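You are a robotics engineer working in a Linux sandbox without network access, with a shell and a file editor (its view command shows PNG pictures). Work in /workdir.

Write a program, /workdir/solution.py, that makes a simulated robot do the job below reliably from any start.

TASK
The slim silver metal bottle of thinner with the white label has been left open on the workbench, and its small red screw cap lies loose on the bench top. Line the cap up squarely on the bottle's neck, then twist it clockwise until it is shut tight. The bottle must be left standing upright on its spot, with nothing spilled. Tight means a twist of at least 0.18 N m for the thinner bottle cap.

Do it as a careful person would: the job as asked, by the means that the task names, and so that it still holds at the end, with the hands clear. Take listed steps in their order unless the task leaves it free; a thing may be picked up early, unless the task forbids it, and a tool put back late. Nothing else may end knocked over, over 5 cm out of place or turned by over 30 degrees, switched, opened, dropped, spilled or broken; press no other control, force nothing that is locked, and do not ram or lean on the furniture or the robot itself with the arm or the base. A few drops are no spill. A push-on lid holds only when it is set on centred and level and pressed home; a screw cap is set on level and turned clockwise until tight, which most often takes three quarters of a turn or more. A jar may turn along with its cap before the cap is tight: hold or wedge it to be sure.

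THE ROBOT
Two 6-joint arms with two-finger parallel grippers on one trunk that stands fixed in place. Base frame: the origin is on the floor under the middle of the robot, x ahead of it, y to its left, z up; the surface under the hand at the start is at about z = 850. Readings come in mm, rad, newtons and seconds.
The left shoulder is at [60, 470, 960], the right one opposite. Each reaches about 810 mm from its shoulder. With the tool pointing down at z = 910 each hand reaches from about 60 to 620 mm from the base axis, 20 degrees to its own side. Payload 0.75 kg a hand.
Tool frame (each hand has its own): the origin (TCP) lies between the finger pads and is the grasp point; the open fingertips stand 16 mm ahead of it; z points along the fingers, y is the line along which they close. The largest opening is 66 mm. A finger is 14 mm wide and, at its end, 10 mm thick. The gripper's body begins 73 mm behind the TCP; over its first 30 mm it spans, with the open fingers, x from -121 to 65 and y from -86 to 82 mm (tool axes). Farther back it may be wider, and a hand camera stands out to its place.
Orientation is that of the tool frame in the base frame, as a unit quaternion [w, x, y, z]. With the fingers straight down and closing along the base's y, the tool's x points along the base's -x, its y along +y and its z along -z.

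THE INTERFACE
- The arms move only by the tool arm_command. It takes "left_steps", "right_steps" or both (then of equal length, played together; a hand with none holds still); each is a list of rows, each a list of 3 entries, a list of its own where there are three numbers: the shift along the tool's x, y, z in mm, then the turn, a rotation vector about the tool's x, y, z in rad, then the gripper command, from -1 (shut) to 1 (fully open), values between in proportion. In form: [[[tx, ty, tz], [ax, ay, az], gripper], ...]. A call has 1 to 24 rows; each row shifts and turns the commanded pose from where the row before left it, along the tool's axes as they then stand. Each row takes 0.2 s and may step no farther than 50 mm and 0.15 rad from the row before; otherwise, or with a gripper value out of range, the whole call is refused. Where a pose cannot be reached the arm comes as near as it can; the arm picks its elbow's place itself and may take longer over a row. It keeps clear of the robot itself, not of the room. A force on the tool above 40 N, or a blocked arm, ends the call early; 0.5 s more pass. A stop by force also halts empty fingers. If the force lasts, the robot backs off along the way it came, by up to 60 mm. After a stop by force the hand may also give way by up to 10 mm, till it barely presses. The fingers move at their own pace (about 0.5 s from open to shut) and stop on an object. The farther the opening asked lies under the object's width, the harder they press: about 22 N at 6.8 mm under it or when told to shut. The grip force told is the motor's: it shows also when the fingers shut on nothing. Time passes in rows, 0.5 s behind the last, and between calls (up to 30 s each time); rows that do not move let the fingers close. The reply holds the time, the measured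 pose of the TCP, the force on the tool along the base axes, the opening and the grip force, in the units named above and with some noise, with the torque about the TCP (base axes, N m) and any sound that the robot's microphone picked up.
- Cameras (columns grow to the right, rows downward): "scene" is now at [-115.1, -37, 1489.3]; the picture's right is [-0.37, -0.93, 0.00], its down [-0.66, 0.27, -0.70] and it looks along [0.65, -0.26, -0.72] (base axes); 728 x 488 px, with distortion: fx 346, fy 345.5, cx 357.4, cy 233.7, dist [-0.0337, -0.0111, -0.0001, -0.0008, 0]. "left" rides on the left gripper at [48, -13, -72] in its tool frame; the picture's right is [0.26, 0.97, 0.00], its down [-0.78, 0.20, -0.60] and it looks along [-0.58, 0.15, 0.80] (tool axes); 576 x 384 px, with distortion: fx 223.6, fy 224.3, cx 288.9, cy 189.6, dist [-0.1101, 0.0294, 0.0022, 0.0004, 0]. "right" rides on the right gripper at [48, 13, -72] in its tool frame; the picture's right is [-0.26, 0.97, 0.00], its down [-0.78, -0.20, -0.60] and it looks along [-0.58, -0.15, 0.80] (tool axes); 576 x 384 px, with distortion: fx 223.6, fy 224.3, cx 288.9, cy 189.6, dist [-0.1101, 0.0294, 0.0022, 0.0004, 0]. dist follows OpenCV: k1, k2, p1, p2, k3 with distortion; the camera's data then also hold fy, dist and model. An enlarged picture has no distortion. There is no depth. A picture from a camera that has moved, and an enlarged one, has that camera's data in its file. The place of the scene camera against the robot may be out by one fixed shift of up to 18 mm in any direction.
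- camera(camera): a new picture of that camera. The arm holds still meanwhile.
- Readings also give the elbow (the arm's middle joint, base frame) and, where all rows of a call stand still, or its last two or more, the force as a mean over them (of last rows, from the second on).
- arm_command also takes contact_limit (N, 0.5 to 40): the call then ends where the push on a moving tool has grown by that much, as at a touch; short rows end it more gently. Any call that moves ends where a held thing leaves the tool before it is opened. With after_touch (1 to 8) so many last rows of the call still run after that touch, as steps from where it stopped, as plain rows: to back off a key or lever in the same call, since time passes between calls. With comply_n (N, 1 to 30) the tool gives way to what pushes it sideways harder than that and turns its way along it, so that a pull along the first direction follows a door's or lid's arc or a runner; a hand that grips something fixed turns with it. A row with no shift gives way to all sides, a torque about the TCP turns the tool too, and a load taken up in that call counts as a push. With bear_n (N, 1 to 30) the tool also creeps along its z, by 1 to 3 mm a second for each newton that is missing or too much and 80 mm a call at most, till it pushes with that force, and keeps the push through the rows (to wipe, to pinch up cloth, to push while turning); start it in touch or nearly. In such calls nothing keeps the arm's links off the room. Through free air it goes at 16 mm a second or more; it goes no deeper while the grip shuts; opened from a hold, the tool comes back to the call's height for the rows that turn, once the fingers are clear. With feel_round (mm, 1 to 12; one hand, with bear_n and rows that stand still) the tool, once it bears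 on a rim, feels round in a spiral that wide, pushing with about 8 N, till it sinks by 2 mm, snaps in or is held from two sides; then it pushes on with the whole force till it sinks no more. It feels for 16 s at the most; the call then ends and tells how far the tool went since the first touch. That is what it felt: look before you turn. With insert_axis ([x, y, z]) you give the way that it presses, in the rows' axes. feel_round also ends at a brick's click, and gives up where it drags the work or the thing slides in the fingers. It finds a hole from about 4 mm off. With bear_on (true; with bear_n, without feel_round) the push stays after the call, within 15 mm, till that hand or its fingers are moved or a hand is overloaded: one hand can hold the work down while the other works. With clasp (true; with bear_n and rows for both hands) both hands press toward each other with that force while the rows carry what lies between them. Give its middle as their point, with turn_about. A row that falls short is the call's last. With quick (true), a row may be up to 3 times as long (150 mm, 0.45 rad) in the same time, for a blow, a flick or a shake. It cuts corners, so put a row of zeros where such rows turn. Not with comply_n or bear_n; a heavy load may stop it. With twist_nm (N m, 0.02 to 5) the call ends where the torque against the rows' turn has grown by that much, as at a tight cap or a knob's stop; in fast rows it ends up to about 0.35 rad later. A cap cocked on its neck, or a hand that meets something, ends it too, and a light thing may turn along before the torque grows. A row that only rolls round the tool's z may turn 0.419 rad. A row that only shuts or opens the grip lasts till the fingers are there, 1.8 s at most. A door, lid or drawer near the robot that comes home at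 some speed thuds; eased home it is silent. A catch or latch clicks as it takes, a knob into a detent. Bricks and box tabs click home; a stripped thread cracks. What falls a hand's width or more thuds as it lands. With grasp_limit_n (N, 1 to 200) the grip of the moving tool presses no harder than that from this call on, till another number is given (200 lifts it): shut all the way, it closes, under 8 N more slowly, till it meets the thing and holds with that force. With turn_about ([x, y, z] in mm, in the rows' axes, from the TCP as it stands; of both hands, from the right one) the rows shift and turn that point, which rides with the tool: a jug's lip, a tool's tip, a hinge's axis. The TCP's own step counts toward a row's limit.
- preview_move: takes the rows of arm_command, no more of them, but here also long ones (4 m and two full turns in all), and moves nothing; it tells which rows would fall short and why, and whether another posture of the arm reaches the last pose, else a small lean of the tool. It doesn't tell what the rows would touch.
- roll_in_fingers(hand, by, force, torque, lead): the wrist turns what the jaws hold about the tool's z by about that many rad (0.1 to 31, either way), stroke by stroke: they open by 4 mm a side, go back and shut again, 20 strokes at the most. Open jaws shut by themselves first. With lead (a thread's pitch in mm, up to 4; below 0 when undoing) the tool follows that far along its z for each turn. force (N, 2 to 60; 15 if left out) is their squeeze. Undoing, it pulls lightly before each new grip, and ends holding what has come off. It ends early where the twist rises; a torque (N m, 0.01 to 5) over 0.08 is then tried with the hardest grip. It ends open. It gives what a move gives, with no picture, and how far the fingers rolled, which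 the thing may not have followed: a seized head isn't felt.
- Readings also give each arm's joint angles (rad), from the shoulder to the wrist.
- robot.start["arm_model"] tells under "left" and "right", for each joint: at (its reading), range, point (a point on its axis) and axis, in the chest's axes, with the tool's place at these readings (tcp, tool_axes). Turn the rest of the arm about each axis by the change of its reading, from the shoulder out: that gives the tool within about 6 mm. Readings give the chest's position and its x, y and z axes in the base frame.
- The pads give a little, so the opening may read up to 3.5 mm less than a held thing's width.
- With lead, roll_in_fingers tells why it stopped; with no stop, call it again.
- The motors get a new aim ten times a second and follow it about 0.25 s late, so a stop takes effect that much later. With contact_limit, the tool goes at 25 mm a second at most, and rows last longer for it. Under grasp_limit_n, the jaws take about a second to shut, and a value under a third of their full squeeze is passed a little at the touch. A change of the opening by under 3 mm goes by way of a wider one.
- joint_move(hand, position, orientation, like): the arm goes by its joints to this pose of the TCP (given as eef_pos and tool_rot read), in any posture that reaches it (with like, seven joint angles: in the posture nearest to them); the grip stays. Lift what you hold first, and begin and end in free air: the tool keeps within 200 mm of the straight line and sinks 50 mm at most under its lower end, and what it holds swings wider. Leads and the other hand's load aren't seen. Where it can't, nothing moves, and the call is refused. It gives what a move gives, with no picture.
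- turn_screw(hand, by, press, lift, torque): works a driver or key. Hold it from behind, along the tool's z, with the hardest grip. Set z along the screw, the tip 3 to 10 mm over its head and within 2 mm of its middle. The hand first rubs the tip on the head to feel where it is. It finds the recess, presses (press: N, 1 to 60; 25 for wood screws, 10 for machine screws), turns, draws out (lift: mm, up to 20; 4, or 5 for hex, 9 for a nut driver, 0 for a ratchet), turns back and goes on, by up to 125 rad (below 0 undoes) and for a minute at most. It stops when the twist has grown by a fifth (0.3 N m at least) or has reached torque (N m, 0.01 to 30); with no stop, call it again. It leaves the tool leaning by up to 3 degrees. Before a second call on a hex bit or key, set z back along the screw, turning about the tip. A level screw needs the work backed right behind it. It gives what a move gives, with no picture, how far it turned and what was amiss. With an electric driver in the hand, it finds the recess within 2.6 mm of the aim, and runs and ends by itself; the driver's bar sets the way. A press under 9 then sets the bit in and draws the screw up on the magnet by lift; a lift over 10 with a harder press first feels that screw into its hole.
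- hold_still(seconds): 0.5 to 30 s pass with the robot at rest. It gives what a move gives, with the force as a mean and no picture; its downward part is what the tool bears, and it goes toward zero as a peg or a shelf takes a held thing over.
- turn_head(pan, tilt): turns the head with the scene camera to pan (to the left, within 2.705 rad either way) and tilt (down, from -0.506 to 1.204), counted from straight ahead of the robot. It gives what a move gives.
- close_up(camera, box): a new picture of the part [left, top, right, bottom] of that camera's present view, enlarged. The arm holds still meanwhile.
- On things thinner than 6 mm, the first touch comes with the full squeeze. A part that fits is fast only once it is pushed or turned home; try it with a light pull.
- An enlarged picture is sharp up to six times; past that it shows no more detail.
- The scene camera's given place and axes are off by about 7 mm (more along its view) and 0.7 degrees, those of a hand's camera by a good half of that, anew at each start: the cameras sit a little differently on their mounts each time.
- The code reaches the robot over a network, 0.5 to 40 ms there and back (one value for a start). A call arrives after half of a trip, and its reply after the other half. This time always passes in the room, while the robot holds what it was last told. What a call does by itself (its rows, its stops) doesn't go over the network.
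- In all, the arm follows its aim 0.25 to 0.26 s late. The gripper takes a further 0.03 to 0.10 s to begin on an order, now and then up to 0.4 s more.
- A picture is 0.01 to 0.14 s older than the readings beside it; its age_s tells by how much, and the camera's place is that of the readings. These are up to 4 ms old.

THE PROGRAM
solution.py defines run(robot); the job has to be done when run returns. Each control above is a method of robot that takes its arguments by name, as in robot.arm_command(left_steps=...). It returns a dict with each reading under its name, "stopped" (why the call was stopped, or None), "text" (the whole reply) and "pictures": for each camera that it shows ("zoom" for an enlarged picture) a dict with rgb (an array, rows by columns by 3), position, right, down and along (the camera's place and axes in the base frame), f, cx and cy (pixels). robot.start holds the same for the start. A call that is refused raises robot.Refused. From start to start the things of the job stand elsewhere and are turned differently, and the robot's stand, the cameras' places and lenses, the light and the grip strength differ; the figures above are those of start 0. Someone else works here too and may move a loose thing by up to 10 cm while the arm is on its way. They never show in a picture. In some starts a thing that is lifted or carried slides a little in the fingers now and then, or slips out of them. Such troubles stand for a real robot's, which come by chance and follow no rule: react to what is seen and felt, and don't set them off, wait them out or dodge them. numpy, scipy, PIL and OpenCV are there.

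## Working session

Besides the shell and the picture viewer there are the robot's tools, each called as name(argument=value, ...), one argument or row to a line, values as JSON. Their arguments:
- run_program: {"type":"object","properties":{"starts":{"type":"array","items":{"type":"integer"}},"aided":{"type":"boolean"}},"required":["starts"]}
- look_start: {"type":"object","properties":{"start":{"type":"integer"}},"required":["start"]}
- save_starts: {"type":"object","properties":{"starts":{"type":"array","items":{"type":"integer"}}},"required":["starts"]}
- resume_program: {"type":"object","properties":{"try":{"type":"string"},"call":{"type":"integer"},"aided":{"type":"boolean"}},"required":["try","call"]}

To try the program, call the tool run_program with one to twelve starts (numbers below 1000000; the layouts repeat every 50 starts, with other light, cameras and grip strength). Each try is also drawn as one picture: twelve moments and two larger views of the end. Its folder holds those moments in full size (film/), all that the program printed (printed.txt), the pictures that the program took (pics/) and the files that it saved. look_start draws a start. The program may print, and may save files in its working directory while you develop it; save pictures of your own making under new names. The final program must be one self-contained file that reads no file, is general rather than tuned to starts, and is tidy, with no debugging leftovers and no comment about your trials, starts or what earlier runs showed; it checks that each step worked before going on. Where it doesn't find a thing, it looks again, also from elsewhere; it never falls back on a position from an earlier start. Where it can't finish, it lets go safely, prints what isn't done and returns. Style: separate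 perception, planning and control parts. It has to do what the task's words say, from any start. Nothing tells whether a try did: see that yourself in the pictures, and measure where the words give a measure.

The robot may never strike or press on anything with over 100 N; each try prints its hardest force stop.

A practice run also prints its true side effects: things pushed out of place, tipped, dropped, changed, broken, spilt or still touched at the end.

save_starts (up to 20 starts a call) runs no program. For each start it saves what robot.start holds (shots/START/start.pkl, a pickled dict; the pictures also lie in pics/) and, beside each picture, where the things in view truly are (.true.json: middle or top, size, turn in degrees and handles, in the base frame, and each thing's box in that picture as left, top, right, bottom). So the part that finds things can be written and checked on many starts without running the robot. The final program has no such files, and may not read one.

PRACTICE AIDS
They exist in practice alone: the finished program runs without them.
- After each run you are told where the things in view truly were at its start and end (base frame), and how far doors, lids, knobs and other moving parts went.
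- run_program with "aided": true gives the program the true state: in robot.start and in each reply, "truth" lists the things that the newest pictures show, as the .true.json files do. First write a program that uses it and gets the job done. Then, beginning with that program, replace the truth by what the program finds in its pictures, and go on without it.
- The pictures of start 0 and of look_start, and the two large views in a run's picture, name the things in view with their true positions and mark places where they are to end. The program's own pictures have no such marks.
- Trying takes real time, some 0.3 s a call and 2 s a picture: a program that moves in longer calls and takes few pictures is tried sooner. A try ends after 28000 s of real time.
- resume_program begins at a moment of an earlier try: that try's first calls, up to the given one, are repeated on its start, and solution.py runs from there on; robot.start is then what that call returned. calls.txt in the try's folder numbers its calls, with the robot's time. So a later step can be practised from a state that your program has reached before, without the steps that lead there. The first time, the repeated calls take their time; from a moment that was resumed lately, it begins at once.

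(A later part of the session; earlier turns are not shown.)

run_program(
  starts=[1,2,4,5,6,7,8,11,12,22,36,47],
  aided=true,
)

```text
start 1: the program ran to its end; ended at 274 s after 223 calls; force stops 0; side effects: none; picture: runs/019_start1/film.png
truly, at the start (base frame, mm): thinner bottle middle [441.0, -65.0, 920.0], turned -22.0 degrees; thinner bottle cap middle [350.0, 70.0, 856.0], turned -90.0 degrees; plywood wing rib middle [566.0, -349.0, 851.0], turned -82.0 degrees; blue servo middle [575.0, 215.0, 863.0], turned -55.0 degrees
truly, at the end (base frame, mm): thinner bottle middle [451.0, -61.0, 920.0], turned -30.0 degrees; thinner bottle cap middle [451.0, -61.0, 996.0], turned -3.0 degrees; plywood wing rib middle [566.0, -349.0, 851.0], turned -82.0 degrees; spruce block middle [705.0, -120.0, 859.0], turned -90.0 degrees; plywood wing rib middle [575.0, 388.0, 851.0], turned -102.0 degrees; blue servo's arm middle [581.0, 206.0, 878.0], turned to -0.0 degrees (shut -90.0, open 90.0); blue servo middle [575.0, 215.0, 863.0], turned -55.0 degrees; plywood panel middle [705.0, 80.0, 856.0], turned -90.0 degrees
truly, parts that move: blue servo's arm turns from -90 (shut) to 90 (open) degrees: -0 at the start, -0 to -0 on the way, -0 at the end; bench scale tare button slides from 0 (shut) to 2 (open) mm: -0 at the start, -0 to -0 on the way, -0 at the end; top drawer slides from 0 (shut) to 380 (open) mm: 0 at the start, 0 to 0 on the way, 0 at the end
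0, 997.0] tilt 1 yaw 10.0
     [184] CLOSED_BOTTLE sup 0.47 len 766 p [ 409.7   73.6 1021.1] tilt [ 1.5 -0.1] d [ 4.9  1.1 14.7]
Setting the bottle down: the bottle is not where it was expected.
[185 t=217] return_bottle/carry/set_down
     lower 2 calls, rests [ 1.4  0.1 18.9]
     [188] CLOSED_BOTTLE sup 0.82 len 726 p [405.6  72.1 987.3] tilt [ 2.3 -0.2] d [ 0.7 -0.4 -0.1]
     [191] CLOSED_BOTTLE sup 0.72 len 757 p [406.4  71.4 987.2] tilt [ 2.1 -0.4] d [ 0.9 -0.7 -0.2]
     shut right 58.5 20.9
     [194] CLOSED_BOTTLE sup 0.74 len 719 p [407.   71.5 987.3] tilt [ 2.2 -0.2] d [0.6 0.  0.1]
     [195] truth thinner bottle [387.0, 83.0, 934.0] tilt 0 yaw -18.0
     [195] truth thinner bottle cap [388.0, 83.0, 1010.0] tilt 0 yaw 10.0
     [196] CLOSED_BOTTLE sup 0.74 len 715 p [ 406.9   72.1 1001.4] tilt [2.4 0. ] d [-0.1  0.2  0.7]
     [197] truth thinner bottle [408.0, 34.0, 939.0] tilt 0 yaw -22.0
     [197] truth thinner bottle cap [409.0, 34.0, 1016.0] tilt 0 yaw 6.0
     [198] CLOSED_BOTTLE sup 0.75 len 713 p [ 427.4   22.1 1006.9] tilt [ 2.4 -0.3] d [-0.2  0.4  0.5]
     [199] truth thinner bottle [430.0, -14.0, 940.0] tilt 0 yaw -26.0
     [199] truth thinner bottle cap [430.0, -14.0, 1016.0] tilt 0 yaw 1.0
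     [200] CLOSED_BOTTLE sup 0.72 len 710 p [ 447.4  -26.3 1006.9] tilt [ 2.2 -0.2] d [-0.6  0.4  0.1]
     [201] truth thinner bottle [451.0, -61.0, 940.0] tilt 0 yaw -31.0
     [201] truth thinner bottle cap [451.0, -61.0, 1016.0] tilt 0 yaw -4.0
     [202] CLOSED_BOTTLE sup 0.72 len 711 p [ 468.   -75.1 1007.2] tilt [ 2.4 -0.8] d [-0.1  0.4  0.2]
[203 t=246] return_bottle/carry/set_down
     [203] truth thinner bottle [450.0, -63.0, 924.0] tilt 1 yaw -31.0
     [203] truth thinner bottle cap [451.0, -62.0, 1001.0] tilt 1 yaw -4.0
     [204] truth thinner bottle [450.0, -62.0, 921.0] tilt 0 yaw -31.0
     [204] truth thinner bottle cap [451.0, -63.0, 997.0] tilt 0 yaw -4.0
     lower 5 calls, rests [ 0.6 -0.2 -0.1]
     [209] CLOSED_BOTTLE sup 0.71 len 751 p [468.1 -74.9 987.2] tilt [ 2.  -0.4] d [ 0.3  0.9 -0.1]
     [214] CLOSED_BOTTLE sup 0.72 len 755 p [467.9 -74.9 987.2] tilt [ 2.  -0.4] d [-0.2  0.   0.1]
     shut right 58.2 21.3
     [217] CLOSED_BOTTLE sup 0.71 len 716 p [467.9 -74.7 987.3] tilt [ 2.  -0.4] d [0.  0.2 0.1]
[218 t=265] return_bottle/withdraw
[221 t=273] check_result
     [223] find CLOSED_BOTTLE [465.  -64.1 992.8] sup 0.83
Done: the cap is tight and the bottle stands on its spot.
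calls 224 sim 274 real 834 cpu 114

start 2: the program ran to its end; ended at 210 s after 170 calls; force stops 0; side effects: none; picture: runs/019_start2/film.png
truly, at the start (base frame, mm): thinner bottle middle [439.0, -86.0, 920.0], turned -44.0 degrees; thinner bottle cap middle [350.0, 70.0, 856.0], turned -90.0 degrees; foam tailplane middle [587.0, -811.0, 854.0], turned -99.0 degrees; blue servo middle [575.0, 215.0, 863.0], turned -55.0 degrees
truly, at the end (base frame, mm): thinner bottle middle [439.0, -85.0, 920.0], turned -44.0 degrees; thinner bottle cap middle [439.0, -85.0, 996.0], turned -3.0 degrees; plywood wing rib middle [565.0, -349.0, 851.0], turned -82.0 degrees; spruce block middle [705.0, -120.0, 859.0], turned -90.0 degrees; bench scale tare button middle [648.0, -379.0, 869.0], slid to -0.0 (shut 0.0, open 2.0); plywood wing rib middle [575.0, 388.0, 851.0], turned -102.0 degrees; blue servo's arm middle [581.0, 206.0, 878.0], turned to -0.0 degrees (shut -90.0, open 90.0); blue servo middle [575.0, 215.0, 863.0], turned -55.0 degrees
truly, parts that move: blue servo's arm turns from -90 (shut) to 90 (open) degrees: -0 at the start, -0 to -0 on the way, -0 at the end; bench scale tare button slides from 0 (shut) to 2 (open) mm: -0 at the start, -0 to -0 on the way, -0 at the end; top drawer slides from 0 (shut) to 380 (open) mm: 0 at the start, 0 to 0 on the way, 0 at the end
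urn_bottle
[138 t=163] return_bottle/park
[143 t=172] return_bottle/hold_bottle
     [143] CLOSED_BOTTLE sup 0.67 len 697 p [381.9 119.1 990.4] tilt [ 3.1 -1. ] d [0.2 0.4 0.6]
[144 t=172] return_bottle/carry
     [144] truth thinner bottle [356.0, 135.0, 929.0] tilt 1 yaw -26.0
     [144] truth thinner bottle cap [356.0, 136.0, 1006.0] tilt 1 yaw 15.0
     [145] CLOSED_BOTTLE sup 0.68 len 701 p [382.8 120.9 999.5] tilt [ 3.3 -0.2] d [0.3 0.4 0.8]
     [146] truth thinner bottle [375.0, 80.0, 939.0] tilt 0 yaw -30.0
     [146] truth thinner bottle cap [375.0, 80.0, 1015.0] tilt 0 yaw 11.0
     [147] CLOSED_BOTTLE sup 0.73 len 699 p [ 401.3   64.2 1009. ] tilt [ 2.7 -1.1] d [0.6 0.3 0.5]
     [148] truth thinner bottle [397.0, 24.0, 942.0] tilt 0 yaw -34.0
     [148] truth thinner bottle cap [396.0, 24.0, 1019.0] tilt 0 yaw 7.0
     [149] CLOSED_BOTTLE sup 0.72 len 695 p [ 421.4    6.  1011.5] tilt [ 2.6 -1.3] d [0.2 0.3 0.5]
     [150] truth thinner bottle [417.0, -29.0, 941.0] tilt 0 yaw -39.0
     [150] truth thinner bottle cap [417.0, -30.0, 1018.0] tilt 0 yaw 2.0
     [151] CLOSED_BOTTLE sup 0.74 len 693 p [ 440.2  -48.9 1010.2] tilt [ 2.2 -1.6] d [-0.   0.2  0.8]
     [152] truth thinner bottle [440.0, -85.0, 943.0] tilt 1 yaw -45.0
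     [152] truth thinner bottle cap [440.0, -86.0, 1020.0] tilt 1 yaw -4.0
     [153] CLOSED_BOTTLE sup 0.79 len 697 p [ 461.  -106.5 1011.6] tilt [ 1.8 -2.1] d [0.4 0.4 0.8]
[154 t=190] return_bottle/carry/set_down
     [154] truth thinner bottle [439.0, -85.0, 929.0] tilt 1 yaw -45.0
     [154] truth thinner bottle cap [440.0, -86.0, 1005.0] tilt 1 yaw -4.0
     [155] truth thinner bottle [439.0, -85.0, 925.0] tilt 1 yaw -45.0
     [155] truth thinner bottle cap [439.0, -86.0, 1001.0] tilt 1 yaw -4.0
     [156] truth thinner bottle [439.0, -85.0, 921.0] tilt 1 yaw -45.0
     [156] truth thinner bottle cap [439.0, -86.0, 997.0] tilt 1 yaw -4.0
     lower 5 calls, rests [-0.   0.3 -2.6]
     [160] CLOSED_BOTTLE sup 0.76 len 715 p [ 460.2 -105.   988.2] tilt [ 2.1 -1.2] d [-0.1  1.7 -2.2]
     [161] CLOSED_BOTTLE sup 0.74 len 719 p [ 460.1 -104.9  988.2] tilt [ 2.  -1.2] d [-0.1  0.1 -0. ]
     shut right 59.4 32.2
     [164] CLOSED_BOTTLE sup 0.75 len 699 p [ 460.7 -105.4  988.5] tilt [ 2.3 -1.3] d [ 0.6 -0.5  0.3]
[165 t=202] return_bottle/withdraw
[168 t=209] check_result
     [170] find CLOSED_BOTTLE [453.1 -95.7 994.2] sup 0.83
Done: the cap is tight and the bottle stands on its spot.
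calls 171 sim 210 real 648 cpu 78

start 4: the program ran to its end; ended at 205 s after 167 calls; force stops 0; side effects: none; picture: runs/019_start4/film.png
truly, at the start (base frame, mm): thinner bottle middle [443.0, -143.0, 920.0], turned 60.0 degrees; thinner bottle cap middle [350.0, 20.0, 856.0], turned -90.0 degrees; blue servo middle [575.0, 165.0, 863.0], turned -55.0 degrees; plywood wing rib middle [565.0, -399.0, 851.0], turned -82.0 degrees
truly, at the end (base frame, mm): thinner bottle middle [447.0, -142.0, 920.0], turned 61.0 degrees; thinner bottle cap middle [447.0, -142.0, 996.0], turned -3.0 degrees; plywood wing rib middle [565.0, -399.0, 851.0], turned -82.0 degrees; spruce block middle [705.0, -170.0, 859.0], turned -90.0 degrees; bench scale tare button middle [648.0, -429.0, 869.0], slid to -0.0 (shut 0.0, open 2.0); plywood wing rib middle [575.0, 338.0, 851.0], turned -102.0 degrees; blue servo's arm middle [581.0, 156.0, 878.0], turned to -0.0 degrees (shut -90.0, open 90.0); blue servo middle [575.0, 165.0, 863.0], turned -55.0 degrees
truly, parts that move: blue servo's arm turns from -90 (shut) to 90 (open) degrees: -0 at the start, -0 to -0 on the way, -0 at the end; bench scale tare button slides from 0 (shut) to 2 (open) mm: -0 at the start, -0 to -0 on the way, -0 at the end; top drawer slides from 0 (shut) to 380 (open) mm: 0 at the start, 0 to 0 on the way, 0 at the end; second drawer slides from 0 (shut) to 380 (open) mm: 0 at the start, 0 to 0 on the way, 0 at the end
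 0.3]
     held [ 0.8 -0.   4.6] [ 1.5 -0.4]
[133 t=156] return_bottle
[134 t=157] return_bottle/park
[139 t=167] return_bottle/hold_bottle
     [139] CLOSED_BOTTLE sup 0.72 len 703 p [380.3 120.8 990.6] tilt [-1.3  0.4] d [-0.2  0.   0.1]
[140 t=167] return_bottle/carry
     [140] truth thinner bottle [382.0, 123.0, 925.0] tilt 0 yaw 82.0
     [140] truth thinner bottle cap [382.0, 123.0, 1001.0] tilt 0 yaw 18.0
     [141] CLOSED_BOTTLE sup 0.71 len 704 p [380.4 121.1 995.6] tilt [-1.1  0.8] d [-0.3 -0.4  0. ]
     [142] truth thinner bottle [398.0, 57.0, 935.0] tilt 0 yaw 78.0
     [142] truth thinner bottle cap [397.0, 57.0, 1012.0] tilt 0 yaw 14.0
     [143] CLOSED_BOTTLE sup 0.73 len 705 p [ 395.8   54.5 1006.6] tilt [-1.4  0.5] d [-0.1 -0.4  0.1]
     [144] truth thinner bottle [413.0, -8.0, 938.0] tilt 1 yaw 73.0
     [144] truth thinner bottle cap [412.0, -9.0, 1014.0] tilt 1 yaw 9.0
     [145] CLOSED_BOTTLE sup 0.69 len 704 p [ 410.3  -11.7 1009.5] tilt [-1.9  0.1] d [-0.1 -0.4 -0.1]
     [146] truth thinner bottle [428.0, -75.0, 940.0] tilt 1 yaw 67.0
     [146] truth thinner bottle cap [428.0, -76.0, 1016.0] tilt 1 yaw 4.0
     [147] CLOSED_BOTTLE sup 0.73 len 704 p [ 425.2  -78.2 1012. ] tilt [-2.   0.2] d [-0.6  0.   0.1]
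     [148] truth thinner bottle [444.0, -142.0, 939.0] tilt 1 yaw 61.0
     [148] truth thinner bottle cap [443.0, -143.0, 1015.0] tilt 1 yaw -3.0
     [149] CLOSED_BOTTLE sup 0.77 len 697 p [ 440.5 -145.2 1012.5] tilt [-2.3  0.5] d [-0.7  0.2  1.1]
[150 t=185] return_bottle/carry/set_down
     [150] truth thinner bottle [444.0, -143.0, 924.0] tilt 1 yaw 61.0
     [150] truth thinner bottle cap [443.0, -143.0, 1000.0] tilt 1 yaw -3.0
     [151] truth thinner bottle [445.0, -142.0, 920.0] tilt 1 yaw 61.0
     [151] truth thinner bottle cap [444.0, -143.0, 997.0] tilt 1 yaw -3.0
     lower 4 calls, rests [1.2 0.3 2.8]
     [155] CLOSED_BOTTLE sup 0.72 len 718 p [ 444.3 -144.   992.9] tilt [-1.1  0.9] d [3.2 1.3 2.2]
     [158] CLOSED_BOTTLE sup 0.76 len 733 p [ 444.1 -143.6  992.6] tilt [-1.5  1. ] d [-0.2  0.3 -0.2]
     [160] truth thinner bottle cap [447.0, -142.0, 996.0] tilt 0 yaw -3.0
     shut right 58.8 23.0
     [161] CLOSED_BOTTLE sup 0.79 len 703 p [ 444.3 -143.9  993.2] tilt [-1.7  0.9] d [ 0.2 -0.3  0.5]
[162 t=197] return_bottle/withdraw
[165 t=204] check_result
     [167] find CLOSED_BOTTLE [ 459.1 -145.7  977.7] sup 0.86
Done: the cap is tight and the bottle stands on its spot.
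calls 168 sim 205 real 598 cpu 81

start 5: the program ran to its end; ended at 214 s after 177 calls; force stops 0; side effects: none; picture: runs/019_start5/film.png
truly, at the start (base frame, mm): thinner bottle middle [301.0, -36.0, 920.0], turned 44.0 degrees; thinner bottle cap middle [350.0, 70.0, 856.0], turned -90.0 degrees; blue servo middle [575.0, 215.0, 863.0], turned -55.0 degrees
truly, at the end (base frame, mm): thinner bottle middle [302.0, -34.0, 920.0], turned 43.0 degrees; thinner bottle cap middle [302.0, -34.0, 996.0], turned 1.0 degrees; plywood wing rib middle [566.0, -349.0, 851.0], turned -82.0 degrees; plywood wing rib middle [575.0, 388.0, 851.0], turned -102.0 degrees; blue servo's arm middle [581.0, 206.0, 878.0], turned to -0.0 degrees (shut -90.0, open 90.0); blue servo middle [575.0, 215.0, 863.0], turned -55.0 degrees
truly, parts that move: blue servo's arm turns from -90 (shut) to 90 (open) degrees: -0 at the start, -0 to -0 on the way, -0 at the end; top drawer slides from 0 (shut) to 380 (open) mm: 0 at the start, 0 to 0 on the way, 0 at the end
 0.19:0.06/0.08 0.39:0.09/0.06 0.60:0.07/0.06 0.79:0.06/0.06 0.99:0.07/0.12 1.19:0.09/0.06 1.40:0.09/0.01 1.60:0.04/0.10 1.80:0.03/-0.04 2.00:0.04/-0.05 2.20:0.04/0.08 2.40:0.03/-0.04 2.59:0.06/0.11 2.79:0.08/0.01 3.00:0.04/0.02 3.19:0.05/-0.00 3.39:0.05/-0.07 3.59:0.09/0.06 3.79:0.04/0.06 3.99:0.08/-0.07 4.19:0.05/-0.00 4.38:0.20/0.14 4.42:0.22/0.09 4.46:0.25/0.12 4.50:0.30/0.16 4.53:0.32/0.25 4.57:0.36/0.27 4.62:0.37/0.26
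     [144] LIFTED_CAP sup 0.95 len 412 p [ 329.2   80.5 1005. ] tilt [ 1.  -1.5] d [-0.5  0.1  0.4]
     held [-0.1 -0.1  5.7] [ 0.5 -0.6]
[145 t=170] return_bottle
[146 t=172] return_bottle/park
[151 t=182] return_bottle/hold_bottle
     [151] CLOSED_BOTTLE sup 0.69 len 676 p [319.5  72.4 997.4] tilt [-3.6  0.3] d [0.1 0.3 0.2]
[152 t=182] return_bottle/carry
     [152] truth thinner bottle [326.0, 74.0, 933.0] tilt 1 yaw 46.0
     [152] truth thinner bottle cap [327.0, 75.0, 1009.0] tilt 1 yaw 4.0
     [153] CLOSED_BOTTLE sup 0.73 len 670 p [ 320.    73.2 1009.5] tilt [-3.2  0.9] d [0.4 0.3 0. ]
     [154] truth thinner bottle [313.0, 20.0, 941.0] tilt 1 yaw 45.0
     [154] truth thinner bottle cap [314.0, 21.0, 1017.0] tilt 1 yaw 3.0
     [155] CLOSED_BOTTLE sup 0.76 len 669 p [ 306.8   18.7 1017.5] tilt [-3.2  0.6] d [-0.1  0.3  0.4]
     [156] truth thinner bottle [300.0, -35.0, 941.0] tilt 0 yaw 43.0
     [156] truth thinner bottle cap [301.0, -35.0, 1017.0] tilt 0 yaw 1.0
     [157] CLOSED_BOTTLE sup 0.76 len 676 p [ 293.8  -37.2 1017.6] tilt [-3.8  0.5] d [0.2 0.3 0.3]
[158 t=191] return_bottle/carry/set_down
     [158] truth thinner bottle [302.0, -36.0, 926.0] tilt 1 yaw 43.0
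     [158] truth thinner bottle cap [303.0, -35.0, 1002.0] tilt 1 yaw 1.0
     [159] truth thinner bottle [302.0, -35.0, 922.0] tilt 0 yaw 43.0
     [159] truth thinner bottle cap [302.0, -35.0, 999.0] tilt 0 yaw 1.0
     [161] truth thinner bottle cap [302.0, -35.0, 996.0] tilt 0 yaw 1.0
     lower 5 calls, rests [ 0.9  0.3 -0.7]
     [164] CLOSED_BOTTLE sup 0.73 len 696 p [294.8 -36.2 996.5] tilt [-4.1  0.7] d [ 0.2  1.2 -0.9]
     [168] CLOSED_BOTTLE sup 0.74 len 699 p [295.  -36.1 996.6] tilt [-4.   0.8] d [0.2 0.1 0.1]
     shut right 58.9 32.6
     [171] CLOSED_BOTTLE sup 0.74 len 665 p [295.  -36.1 996.5] tilt [-4.1  0.7] d [-0.  -0.  -0.1]
[172 t=205] return_bottle/withdraw
[175 t=213] check_result
     [177] find CLOSED_BOTTLE [312.9 -32.6 988.7] sup 0.89
Done: the cap is tight and the bottle stands on its spot.
calls 178 sim 214 real 647 cpu 85

start 6: the program ran to its end; ended at 298 s after 250 calls; force stops 0; side effects: none; picture: runs/019_start6/film.png
truly, at the start (base frame, mm): thinner bottle middle [443.0, 41.0, 920.0], turned 34.0 degrees; thinner bottle cap middle [350.0, 70.0, 856.0], turned -90.0 degrees; blue servo middle [575.0, 215.0, 863.0], turned -55.0 degrees
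truly, at the end (base frame, mm): thinner bottle middle [444.0, 41.0, 920.0], turned 28.0 degrees; thinner bottle cap middle [444.0, 41.0, 996.0], turned 9.0 degrees; blue servo's arm middle [581.0, 206.0, 878.0], turned to -0.0 degrees (shut -90.0, open 90.0); blue servo middle [575.0, 215.0, 863.0], turned -55.0 degrees; spruce block middle [705.0, -120.0, 859.0], turned -90.0 degrees; plywood panel middle [705.0, 80.0, 856.0], turned -90.0 degrees; plywood wing rib middle [566.0, -349.0, 851.0], turned -82.0 degrees; plywood wing rib middle [575.0, 388.0, 851.0], turned -102.0 degrees
truly, parts that move: blue servo's arm turns from -90 (shut) to 90 (open) degrees: -0 at the start, -0 to -0 on the way, -0 at the end; bench scale tare button slides from 0 (shut) to 2 (open) mm: -0 at the start, -0 to -0 on the way, -0 at the end; top drawer slides from 0 (shut) to 380 (open) mm: 0 at the start, 0 to 0 on the way, 0 at the end
se_bottle/twist
     [215] truth thinner bottle cap [364.0, 132.0, 996.0] tilt 0 yaw 27.0
     twist 0.20:0.05/0.10 0.40:0.06/-0.02 0.60:0.03/0.05 0.80:0.07/0.16 1.00:0.08/0.07 1.20:0.05/0.06 1.40:0.06/0.05 1.60:0.03/-0.02 1.80:0.06/0.06 2.01:0.02/0.07 2.21:0.02/0.05 2.41:0.05/0.10 2.61:0.04/0.08 2.81:0.01/0.03 3.02:0.05/0.08 3.22:0.06/-0.01 3.42:0.05/0.01 3.62:0.08/0.02 3.82:0.08/-0.03 4.02:0.06/0.01 4.22:0.09/0.04 4.41:0.21/0.15 4.45:0.26/0.21 4.49:0.29/0.26 4.53:0.32/0.25 4.56:0.35/0.24
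     [221] LIFTED_CAP sup 0.88 len 427 p [ 362.2  133.9 1002.9] tilt [0.7 0.2] d [0.9 0.4 0.5]
     held [-0.4 -0.5  5.3] [-1.8 -0.1]
[222 t=250] return_bottle
[223 t=252] return_bottle/park
[228 t=262] return_bottle/hold_bottle
     [228] CLOSED_BOTTLE sup 0.69 len 687 p [380.8 119.6 996.2] tilt [ 1.2 -1.9] d [ 0.3 -0.6 -0.3]
[229 t=262] return_bottle/carry
     [229] truth thinner bottle [364.0, 132.0, 932.0] tilt 0 yaw 39.0
     [229] truth thinner bottle cap [364.0, 132.0, 1008.0] tilt 0 yaw 19.0
     [230] CLOSED_BOTTLE sup 0.70 len 689 p [ 381.1  119.2 1007.8] tilt [ 1.6 -1.6] d [ 0.1 -0.8 -0.3]
     [231] truth thinner bottle [401.0, 86.0, 935.0] tilt 0 yaw 34.0
     [231] truth thinner bottle cap [402.0, 87.0, 1011.0] tilt 0 yaw 14.0
     [232] CLOSED_BOTTLE sup 0.72 len 694 p [ 417.5   72.3 1010.9] tilt [ 1.8 -1.7] d [ 0.3 -0.5 -0.3]
     [233] truth thinner bottle [443.0, 40.0, 936.0] tilt 1 yaw 29.0
     [233] truth thinner bottle cap [443.0, 40.0, 1013.0] tilt 1 yaw 9.0
     [234] CLOSED_BOTTLE sup 0.74 len 685 p [ 457.6   23.7 1011.8] tilt [ 1.2 -2.4] d [-0.2 -0.7 -0.4]
[235 t=275] return_bottle/carry/set_down
     [235] truth thinner bottle [444.0, 39.0, 926.0] tilt 1 yaw 28.0
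     [235] truth thinner bottle cap [445.0, 39.0, 1002.0] tilt 1 yaw 9.0
     [236] truth thinner bottle [443.0, 39.0, 920.0] tilt 1 yaw 29.0
     [236] truth thinner bottle cap [444.0, 39.0, 997.0] tilt 1 yaw 9.0
     lower 4 calls, rests [ 1.4 -0.   2.1]
     [240] CLOSED_BOTTLE sup 0.77 len 727 p [458.8  25.3 994.9] tilt [ 1.  -1.9] d [ 1.   0.4 -1.2]
     [241] CLOSED_BOTTLE sup 0.78 len 720 p [458.6  25.3 995. ] tilt [ 1.  -1.9] d [-0.1 -0.1  0. ]
     shut right 57.9 32.7
     [244] CLOSED_BOTTLE sup 0.78 len 676 p [458.5  25.3 995. ] tilt [ 1.  -1.8] d [-0.1  0.1  0. ]
[245 t=290] return_bottle/withdraw
[248 t=297] check_result
     [250] find CLOSED_BOTTLE [458.3  50.1 991.5] sup 0.85
Done: the cap is tight and the bottle stands on its spot.
calls 251 sim 298 real 915 cpu 122

start 7: the program ran to its end; ended at 220 s after 175 calls; force stops 0; side effects: none; picture: runs/019_start7/film.png
truly, at the start (base frame, mm): thinner bottle middle [493.0, -163.0, 920.0], turned 122.0 degrees; thinner bottle cap middle [400.0, 20.0, 856.0], turned -90.0 degrees; blue servo middle [625.0, 165.0, 863.0], turned -55.0 degrees; plywood wing rib middle [615.0, -399.0, 851.0], turned -82.0 degrees
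truly, at the end (base frame, mm): thinner bottle middle [495.0, -160.0, 920.0], turned 121.0 degrees; thinner bottle cap middle [495.0, -160.0, 996.0], turned -16.0 degrees; plywood wing rib middle [615.0, -399.0, 851.0], turned -82.0 degrees; spruce block middle [755.0, -170.0, 859.0], turned -90.0 degrees; bench scale tare button middle [698.0, -429.0, 869.0], slid to -0.0 (shut 0.0, open 2.0)
truly, parts that move: bench scale tare button slides from 0 (shut) to 2 (open) mm: -0 at the start, -0 to -0 on the way, -0 at the end; blue servo's arm turns from -90 (shut) to 90 (open) degrees: -0 at the start, -0 to -0 on the way, -0 at the end; top drawer slides from 0 (shut) to 380 (open) mm: 0 at the start, 0 to 0 on the way, 0 at the end
1 yaw 11.0
     [145] CLOSED_BOTTLE sup 0.70 len 696 p [381.8 119.7 997.6] tilt [1.7 0.8] d [ 0.7 -0.2  0.3]
     [146] truth thinner bottle [397.0, 65.0, 937.0] tilt 1 yaw 144.0
     [146] truth thinner bottle cap [398.0, 65.0, 1013.0] tilt 1 yaw 7.0
     [147] CLOSED_BOTTLE sup 0.75 len 696 p [ 404.6   62.8 1006.6] tilt [ 1.5 -0.1] d [ 0.7 -0.2  1. ]
     [148] truth thinner bottle [422.0, 8.0, 940.0] tilt 1 yaw 139.0
     [148] truth thinner bottle cap [422.0, 8.0, 1017.0] tilt 1 yaw 2.0
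     [149] CLOSED_BOTTLE sup 0.75 len 696 p [ 428.8    5.  1009.5] tilt [ 1.5 -0.3] d [ 0.7 -0.2  0.1]
     [150] truth thinner bottle [445.0, -49.0, 940.0] tilt 1 yaw 133.0
     [150] truth thinner bottle cap [446.0, -51.0, 1016.0] tilt 1 yaw -3.0
     [151] CLOSED_BOTTLE sup 0.80 len 697 p [ 452.   -53.2 1008.6] tilt [ 1.2 -1. ] d [ 0.7 -0.4 -0.2]
     [152] truth thinner bottle [470.0, -104.0, 942.0] tilt 1 yaw 128.0
     [152] truth thinner bottle cap [470.0, -105.0, 1018.0] tilt 1 yaw -9.0
     [153] CLOSED_BOTTLE sup 0.75 len 692 p [ 475.6 -108.3 1010.4] tilt [ 1.1 -0.9] d [ 0.2 -0.3  0.2]
     [154] truth thinner bottle [494.0, -163.0, 941.0] tilt 1 yaw 121.0
     [154] truth thinner bottle cap [494.0, -164.0, 1017.0] tilt 1 yaw -15.0
     [155] CLOSED_BOTTLE sup 0.74 len 692 p [ 499.7 -167.4 1009.4] tilt [ 1.4 -1. ] d [ 0.4 -0.4  0.1]
[156 t=198] return_bottle/carry/set_down
     [156] truth thinner bottle [495.0, -162.0, 929.0] tilt 1 yaw 121.0
     [156] truth thinner bottle cap [495.0, -164.0, 1006.0] tilt 1 yaw -16.0
     [157] truth thinner bottle [494.0, -163.0, 924.0] tilt 1 yaw 121.0
     [157] truth thinner bottle cap [494.0, -164.0, 1001.0] tilt 1 yaw -16.0
     [158] truth thinner bottle [493.0, -162.0, 921.0] tilt 1 yaw 121.0
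     [158] truth thinner bottle cap [493.0, -163.0, 997.0] tilt 1 yaw -16.0
     lower 5 calls, rests [ 1.3  0.2 -1.1]
     [161] truth thinner bottle cap [495.0, -160.0, 996.0] tilt 0 yaw -15.0
     [162] CLOSED_BOTTLE sup 0.72 len 714 p [ 500.9 -163.7  988.1] tilt [1.  0.1] d [ 1.6  2.5 -1.9]
     [166] CLOSED_BOTTLE sup 0.72 len 707 p [ 500.8 -163.6  988.4] tilt [1.  0.1] d [-0.1  0.1  0.3]
     shut right 59.4 32.6
     [169] CLOSED_BOTTLE sup 0.73 len 686 p [ 501.  -164.2  988.5] tilt [ 1. -0.] d [ 0.2 -0.6  0.2]
[170 t=212] return_bottle/withdraw
[173 t=219] check_result
     [175] find CLOSED_BOTTLE [ 522.7 -171.4  993.7] sup 0.82
Done: the cap is tight and the bottle stands on its spot.
calls 176 sim 220 real 692 cpu 84

start 8: the program ran to its end; ended at 229 s after 184 calls; force stops 0; side effects: none; picture: runs/019_start8/film.png
truly, at the start (base frame, mm): thinner bottle middle [419.0, -98.0, 920.0], turned -1.0 degrees; thinner bottle cap middle [350.0, 20.0, 856.0], turned -90.0 degrees; plywood wing rib middle [566.0, -399.0, 851.0], turned -82.0 degrees; blue servo middle [575.0, 165.0, 863.0], turned -55.0 degrees; bench scale tare button middle [648.0, -429.0, 869.0], slid to -0.0 (shut 0.0, open 2.0); spruce block middle [705.0, -170.0, 859.0], turned -90.0 degrees
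truly, at the end (base frame, mm): thinner bottle middle [421.0, -98.0, 920.0], turned -4.0 degrees; thinner bottle cap middle [421.0, -98.0, 996.0], turned 3.0 degrees; plywood wing rib middle [566.0, -399.0, 851.0], turned -82.0 degrees; spruce block middle [705.0, -170.0, 859.0], turned -90.0 degrees; plywood wing rib middle [575.0, 338.0, 851.0], turned -102.0 degrees; bench scale tare button middle [648.0, -429.0, 869.0], slid to -0.0 (shut 0.0, open 2.0); blue servo's arm middle [581.0, 156.0, 878.0], turned to -0.0 degrees (shut -90.0, open 90.0); blue servo middle [575.0, 165.0, 863.0], turned -55.0 degrees
truly, parts that move: bench scale tare button slides from 0 (shut) to 2 (open) mm: -0 at the start, -0 to -0 on the way, -0 at the end; blue servo's arm turns from -90 (shut) to 90 (open) degrees: -0 at the start, -0 to -0 on the way, -0 at the end; top drawer slides from 0 (shut) to 380 (open) mm: 0 at the start, 0 to 0 on the way, 0 at the end; second drawer slides from 0 (shut) to 380 (open) mm: 0 at the start, 0 to 0 on the way, 0 at the end
.03 2.43:0.06/0.08 2.64:0.07/0.04 2.83:0.10/0.06 3.04:0.08/-0.02 3.23:0.07/-0.01 3.43:0.09/-0.00 3.63:0.07/-0.02 3.83:0.11/-0.01 4.03:0.04/-0.00 4.23:0.07/-0.01 4.42:0.17/0.16 4.46:0.25/0.15 4.50:0.29/0.16 4.53:0.34/0.20 4.57:0.38/0.22 4.62:0.35/0.22
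     [153] LIFTED_CAP sup 0.94 len 411 p [ 383.1  114.8 1007.4] tilt [4.5 2.6] d [0.1 0.5 1. ]
     held [ 1.4 -0.5  4. ] [ 0.4 -0.2]
[154 t=182] return_bottle
[155 t=183] return_bottle/park
[160 t=193] return_bottle/hold_bottle
     [160] CLOSED_BOTTLE sup 0.69 len 666 p [372.7 115.1 992.4] tilt [-3.8  1. ] d [-0.   0.8 -0.3]
[161 t=193] return_bottle/carry
     [161] truth thinner bottle [386.0, 110.0, 932.0] tilt 1 yaw 11.0
     [161] truth thinner bottle cap [386.0, 112.0, 1008.0] tilt 1 yaw 18.0
     [162] CLOSED_BOTTLE sup 0.70 len 663 p [ 373.   116.5 1003.9] tilt [-3.5  1.8] d [ 0.1  0.9 -0.7]
     [163] truth thinner bottle [397.0, 41.0, 937.0] tilt 1 yaw 7.0
     [163] truth thinner bottle cap [397.0, 42.0, 1013.0] tilt 1 yaw 14.0
     [164] CLOSED_BOTTLE sup 0.74 len 660 p [ 383.8   47.6 1010.1] tilt [-3.7  1.7] d [0.1 0.8 0.3]
     [165] truth thinner bottle [410.0, -28.0, 941.0] tilt 1 yaw 2.0
     [165] truth thinner bottle cap [409.0, -28.0, 1017.0] tilt 1 yaw 9.0
     [166] CLOSED_BOTTLE sup 0.74 len 660 p [ 396.5  -21.7 1014.5] tilt [-4.   1.9] d [0.3 0.9 0.3]
     [167] truth thinner bottle [419.0, -97.0, 938.0] tilt 1 yaw -4.0
     [167] truth thinner bottle cap [418.0, -97.0, 1015.0] tilt 1 yaw 3.0
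     [168] CLOSED_BOTTLE sup 0.77 len 664 p [ 406.   -90.3 1012.9] tilt [-4.7  1.8] d [-0.2  1.1  0.4]
[169 t=206] return_bottle/carry/set_down
     [169] truth thinner bottle [422.0, -99.0, 924.0] tilt 1 yaw -4.0
     [169] truth thinner bottle cap [421.0, -98.0, 1000.0] tilt 1 yaw 3.0
     [170] truth thinner bottle [421.0, -98.0, 920.0] tilt 1 yaw -4.0
     [170] truth thinner bottle cap [420.0, -97.0, 997.0] tilt 1 yaw 3.0
     lower 4 calls, rests [ 1.3 -0.3  2.1]
     [174] CLOSED_BOTTLE sup 0.76 len 706 p [409.3 -92.  994.2] tilt [-3.3  1.7] d [ 2.1 -0.8  1.8]
     [175] CLOSED_BOTTLE sup 0.77 len 703 p [409.2 -91.7 994.8] tilt [-3.9  1.7] d [-0.1  0.3  0.6]
     shut right 58.5 30.8
     [178] CLOSED_BOTTLE sup 0.76 len 661 p [408.9 -91.1 994.8] tilt [-4.   1.8] d [-0.3  0.5 -0. ]
[179 t=219] return_bottle/withdraw
[182 t=227] check_result
     [184] find CLOSED_BOTTLE [433.4 -91.8 986.3] sup 0.83
Done: the cap is tight and the bottle stands on its spot.
calls 185 sim 228 real 686 cpu 92

start 11: the program ran to its end; ended at 221 s after 183 calls; force stops 0; side effects: none; picture: runs/019_start11/film.png
truly, at the start (base frame, mm): thinner bottle middle [410.0, 69.0, 920.0], turned -180.0 degrees; thinner bottle cap middle [350.0, 120.0, 856.0], turned -90.0 degrees; blue servo middle [575.0, 265.0, 863.0], turned -55.0 degrees
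truly, at the end (base frame, mm): thinner bottle middle [411.0, 70.0, 920.0], turned -178.0 degrees; thinner bottle cap middle [411.0, 70.0, 996.0], turned 4.0 degrees; blue servo's arm middle [581.0, 256.0, 878.0], turned to -0.0 degrees (shut -90.0, open 90.0); plywood wing rib middle [566.0, -299.0, 851.0], turned -82.0 degrees; spruce block middle [705.0, -70.0, 859.0], turned -90.0 degrees; blue servo middle [575.0, 265.0, 863.0], turned -55.0 degrees; plywood panel middle [705.0, 130.0, 856.0], turned -90.0 degrees; plywood wing rib middle [575.0, 438.0, 851.0], turned -102.0 degrees
truly, parts that move: blue servo's arm turns from -90 (shut) to 90 (open) degrees: -0 at the start, -0 to -0 on the way, -0 at the end; bench scale tare button slides from 0 (shut) to 2 (open) mm: -0 at the start, -0 to -0 on the way, -0 at the end; top drawer slides from 0 (shut) to 380 (open) mm: 0 at the start, 0 to 0 on the way, 0 at the end
 [ 1.1 -2.8] d [ 0.5 -0.2  0. ]
     held [0.5 0.5 6. ] [-1.2  0.5]
     [118] truth thinner bottle cap [369.0, 123.0, 1002.0] tilt 1 yaw -88.0
     [120] truth thinner bottle cap [370.0, 123.0, 999.0] tilt 0 yaw -88.0
[121 t=152] close_bottle/twist
     [144] truth thinner bottle cap [369.0, 123.0, 996.0] tilt 0 yaw 17.0
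     twist 0.18:0.07/0.09 0.38:0.08/0.04 0.58:0.06/0.10 0.78:0.06/0.12 0.98:0.09/0.11 1.18:0.09/0.11 1.37:0.08/-0.01 1.58:0.05/0.08 1.77:0.07/0.11 1.98:0.07/0.02 2.17:0.09/0.11 2.38:0.11/0.07 2.58:0.05/0.01 2.78:0.05/0.11 2.98:0.09/0.08 3.18:0.07/0.04 3.39:0.04/0.09 3.59:0.08/0.10 3.79:0.06/0.02 3.99:0.08/0.07 4.19:0.08/0.02 4.38:0.21/0.16 4.42:0.23/0.24 4.46:0.29/0.25 4.50:0.29/0.26 4.53:0.33/0.23 4.58:0.35/0.26 4.61:0.39/0.40
     [150] LIFTED_CAP sup 0.92 len 416 p [ 371.7  128.5 1003. ] tilt [-0. -3.] d [-0.4 -0.2  0.8]
     held [0.1 0.5 5.1] [-1.9  0.8]
[151 t=178] return_bottle
[152 t=179] return_bottle/park
[158 t=190] return_bottle/hold_bottle
     [158] CLOSED_BOTTLE sup 0.70 len 669 p [379.3 119.3 985.9] tilt [1.4 0.4] d [-0.2 -0.3 -0.4]
[159 t=190] return_bottle/carry
     [159] truth thinner bottle [369.0, 123.0, 930.0] tilt 0 yaw -173.0
     [159] truth thinner bottle cap [370.0, 123.0, 1006.0] tilt 0 yaw 8.0
     [160] CLOSED_BOTTLE sup 0.72 len 668 p [379.4 119.7 995.4] tilt [1.6 0.8] d [ 0.  -0.5 -0.5]
     [161] truth thinner bottle [408.0, 71.0, 938.0] tilt 0 yaw -179.0
     [161] truth thinner bottle cap [408.0, 71.0, 1014.0] tilt 0 yaw 3.0
     [162] CLOSED_BOTTLE sup 0.76 len 669 p [ 417.9   66.5 1003.7] tilt [1.6 0.3] d [-0.2 -0.5 -0.4]
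[163 t=196] return_bottle/carry/set_down
     [163] truth thinner bottle [411.0, 69.0, 926.0] tilt 1 yaw -179.0
     [163] truth thinner bottle cap [411.0, 68.0, 1002.0] tilt 1 yaw 3.0
     [164] truth thinner bottle [411.0, 68.0, 920.0] tilt 0 yaw -179.0
     [164] truth thinner bottle cap [411.0, 68.0, 997.0] tilt 0 yaw 3.0
     lower 5 calls, rests [0.8 1.  0.5]
     [169] CLOSED_BOTTLE sup 0.72 len 701 p [420.2  66.1 986. ] tilt [1.4 0.4] d [0.4 1.1 0.1]
     [174] CLOSED_BOTTLE sup 0.71 len 703 p [419.7  66.5 987.1] tilt [0.6 0.3] d [-0.5  0.3  1.1]
     shut right 58.9 21.3
     [177] CLOSED_BOTTLE sup 0.70 len 659 p [419.9  65.8 985.7] tilt [1.5 0.4] d [ 0.3 -0.6 -1.4]
[178 t=212] return_bottle/withdraw
[181 t=220] check_result
     [183] find CLOSED_BOTTLE [411.9  74.3 994.3] sup 0.86
Done: the cap is tight and the bottle stands on its spot.
calls 184 sim 221 real 666 cpu 83

start 12: the program ran to its end; ended at 259 s after 214 calls; force stops 0; side effects: none; picture: runs/019_start12/film.png
truly, at the start (base frame, mm): thinner bottle middle [332.0, -68.0, 920.0], turned -10.0 degrees; thinner bottle cap middle [400.0, 20.0, 856.0], turned -90.0 degrees; blue servo middle [625.0, 165.0, 863.0], turned -55.0 degrees
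truly, at the end (base frame, mm): thinner bottle middle [329.0, -70.0, 920.0], turned -11.0 degrees; thinner bottle cap middle [329.0, -70.0, 996.0], turned 7.0 degrees
truly, parts that move: blue servo's arm turns from -90 (shut) to 90 (open) degrees: -0 at the start, -0 to -0 on the way, -0 at the end; top drawer slides from 0 (shut) to 380 (open) mm: 0 at the start, 0 to 0 on the way, 0 at the end
.02/0.02 4.36:0.20/0.14 4.40:0.17/0.20 4.44:0.28/0.14 4.47:0.25/0.26 4.51:0.31/0.31 4.55:0.34/0.25
     [177] LIFTED_CAP sup 0.93 len 422 p [ 369.   122.8 1004.7] tilt [-1.9 -3.9] d [-0.2 -0.6  0.3]
     held [-1.   0.3  7.2] [-0.5 -0.2]
[178 t=203] return_bottle
[179 t=205] return_bottle/park
[184 t=214] return_bottle/hold_bottle
     [184] CLOSED_BOTTLE sup 0.64 len 749 p [ 385.  115. 1000.] tilt [ 1.4 -0.7] d [0.3 0.5 5.2]
[185 t=214] return_bottle/carry
     [185] truth thinner bottle [364.0, 118.0, 932.0] tilt 1 yaw -3.0
     [185] truth thinner bottle cap [364.0, 119.0, 1009.0] tilt 1 yaw 15.0
     [186] CLOSED_BOTTLE sup 0.63 len 753 p [ 387.6  115.5 1013.1] tilt [1.7 0. ] d [0.6 0.7 6.3]
     [187] truth thinner bottle [351.0, 55.0, 943.0] tilt 0 yaw -5.0
     [187] truth thinner bottle cap [351.0, 55.0, 1019.0] tilt 0 yaw 14.0
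     [188] CLOSED_BOTTLE sup 0.62 len 752 p [ 373.1   50.6 1023.1] tilt [ 1.  -0.7] d [-0.   0.1  5.9]
     [189] truth thinner bottle [339.0, -7.0, 945.0] tilt 1 yaw -8.0
     [189] truth thinner bottle cap [337.0, -7.0, 1021.0] tilt 1 yaw 11.0
     [190] CLOSED_BOTTLE sup 0.62 len 750 p [ 361.2  -12.2 1027.5] tilt [ 1.4 -0.6] d [1.3 0.5 7.4]
     [191] truth thinner bottle [325.0, -70.0, 946.0] tilt 1 yaw -11.0
     [191] truth thinner bottle cap [323.0, -70.0, 1022.0] tilt 1 yaw 8.0
     [192] CLOSED_BOTTLE sup 0.61 len 750 p [ 343.8  -76.8 1025.6] tilt [-0.3 -1.1] d [-1.8 -0.4  4.2]
[193 t=229] return_bottle/carry/set_down
     [193] truth thinner bottle [326.0, -72.0, 929.0] tilt 1 yaw -11.0
     [193] truth thinner bottle cap [325.0, -72.0, 1005.0] tilt 1 yaw 7.0
     [195] truth thinner bottle [326.0, -70.0, 923.0] tilt 1 yaw -11.0
     [195] truth thinner bottle cap [325.0, -71.0, 999.0] tilt 1 yaw 7.0
     lower 6 calls, rests [ 2.3 -0.2 -3.3]
     [199] truth thinner bottle [329.0, -70.0, 920.0] tilt 0 yaw -11.0
     [199] truth thinner bottle cap [329.0, -70.0, 996.0] tilt 0 yaw 7.0
     [200] CLOSED_BOTTLE sup 0.80 len 709 p [343.3 -78.2 985.9] tilt [ 2.4 -0.3] d [ -3.5  -1.6 -14.1]
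     [205] CLOSED_BOTTLE sup 0.76 len 708 p [343.7 -78.1 985.8] tilt [ 2.4 -0.2] d [ 0.5  0.  -0.2]
     shut right 59.3 33.0
     [208] CLOSED_BOTTLE sup 0.76 len 663 p [343.4 -77.9 986. ] tilt [ 2.3 -0.1] d [-0.3  0.2  0.2]
[209 t=249] return_bottle/withdraw
[212 t=257] check_result
     [214] find CLOSED_BOTTLE [318.1 -79.  991.2] sup 0.87
Done: the cap is tight and the bottle stands on its spot.
calls 215 sim 258 real 796 cpu 103

start 22: the program ran to its end; ended at 214 s after 181 calls; force stops 0; side effects: none; picture: runs/019_start22/film.png
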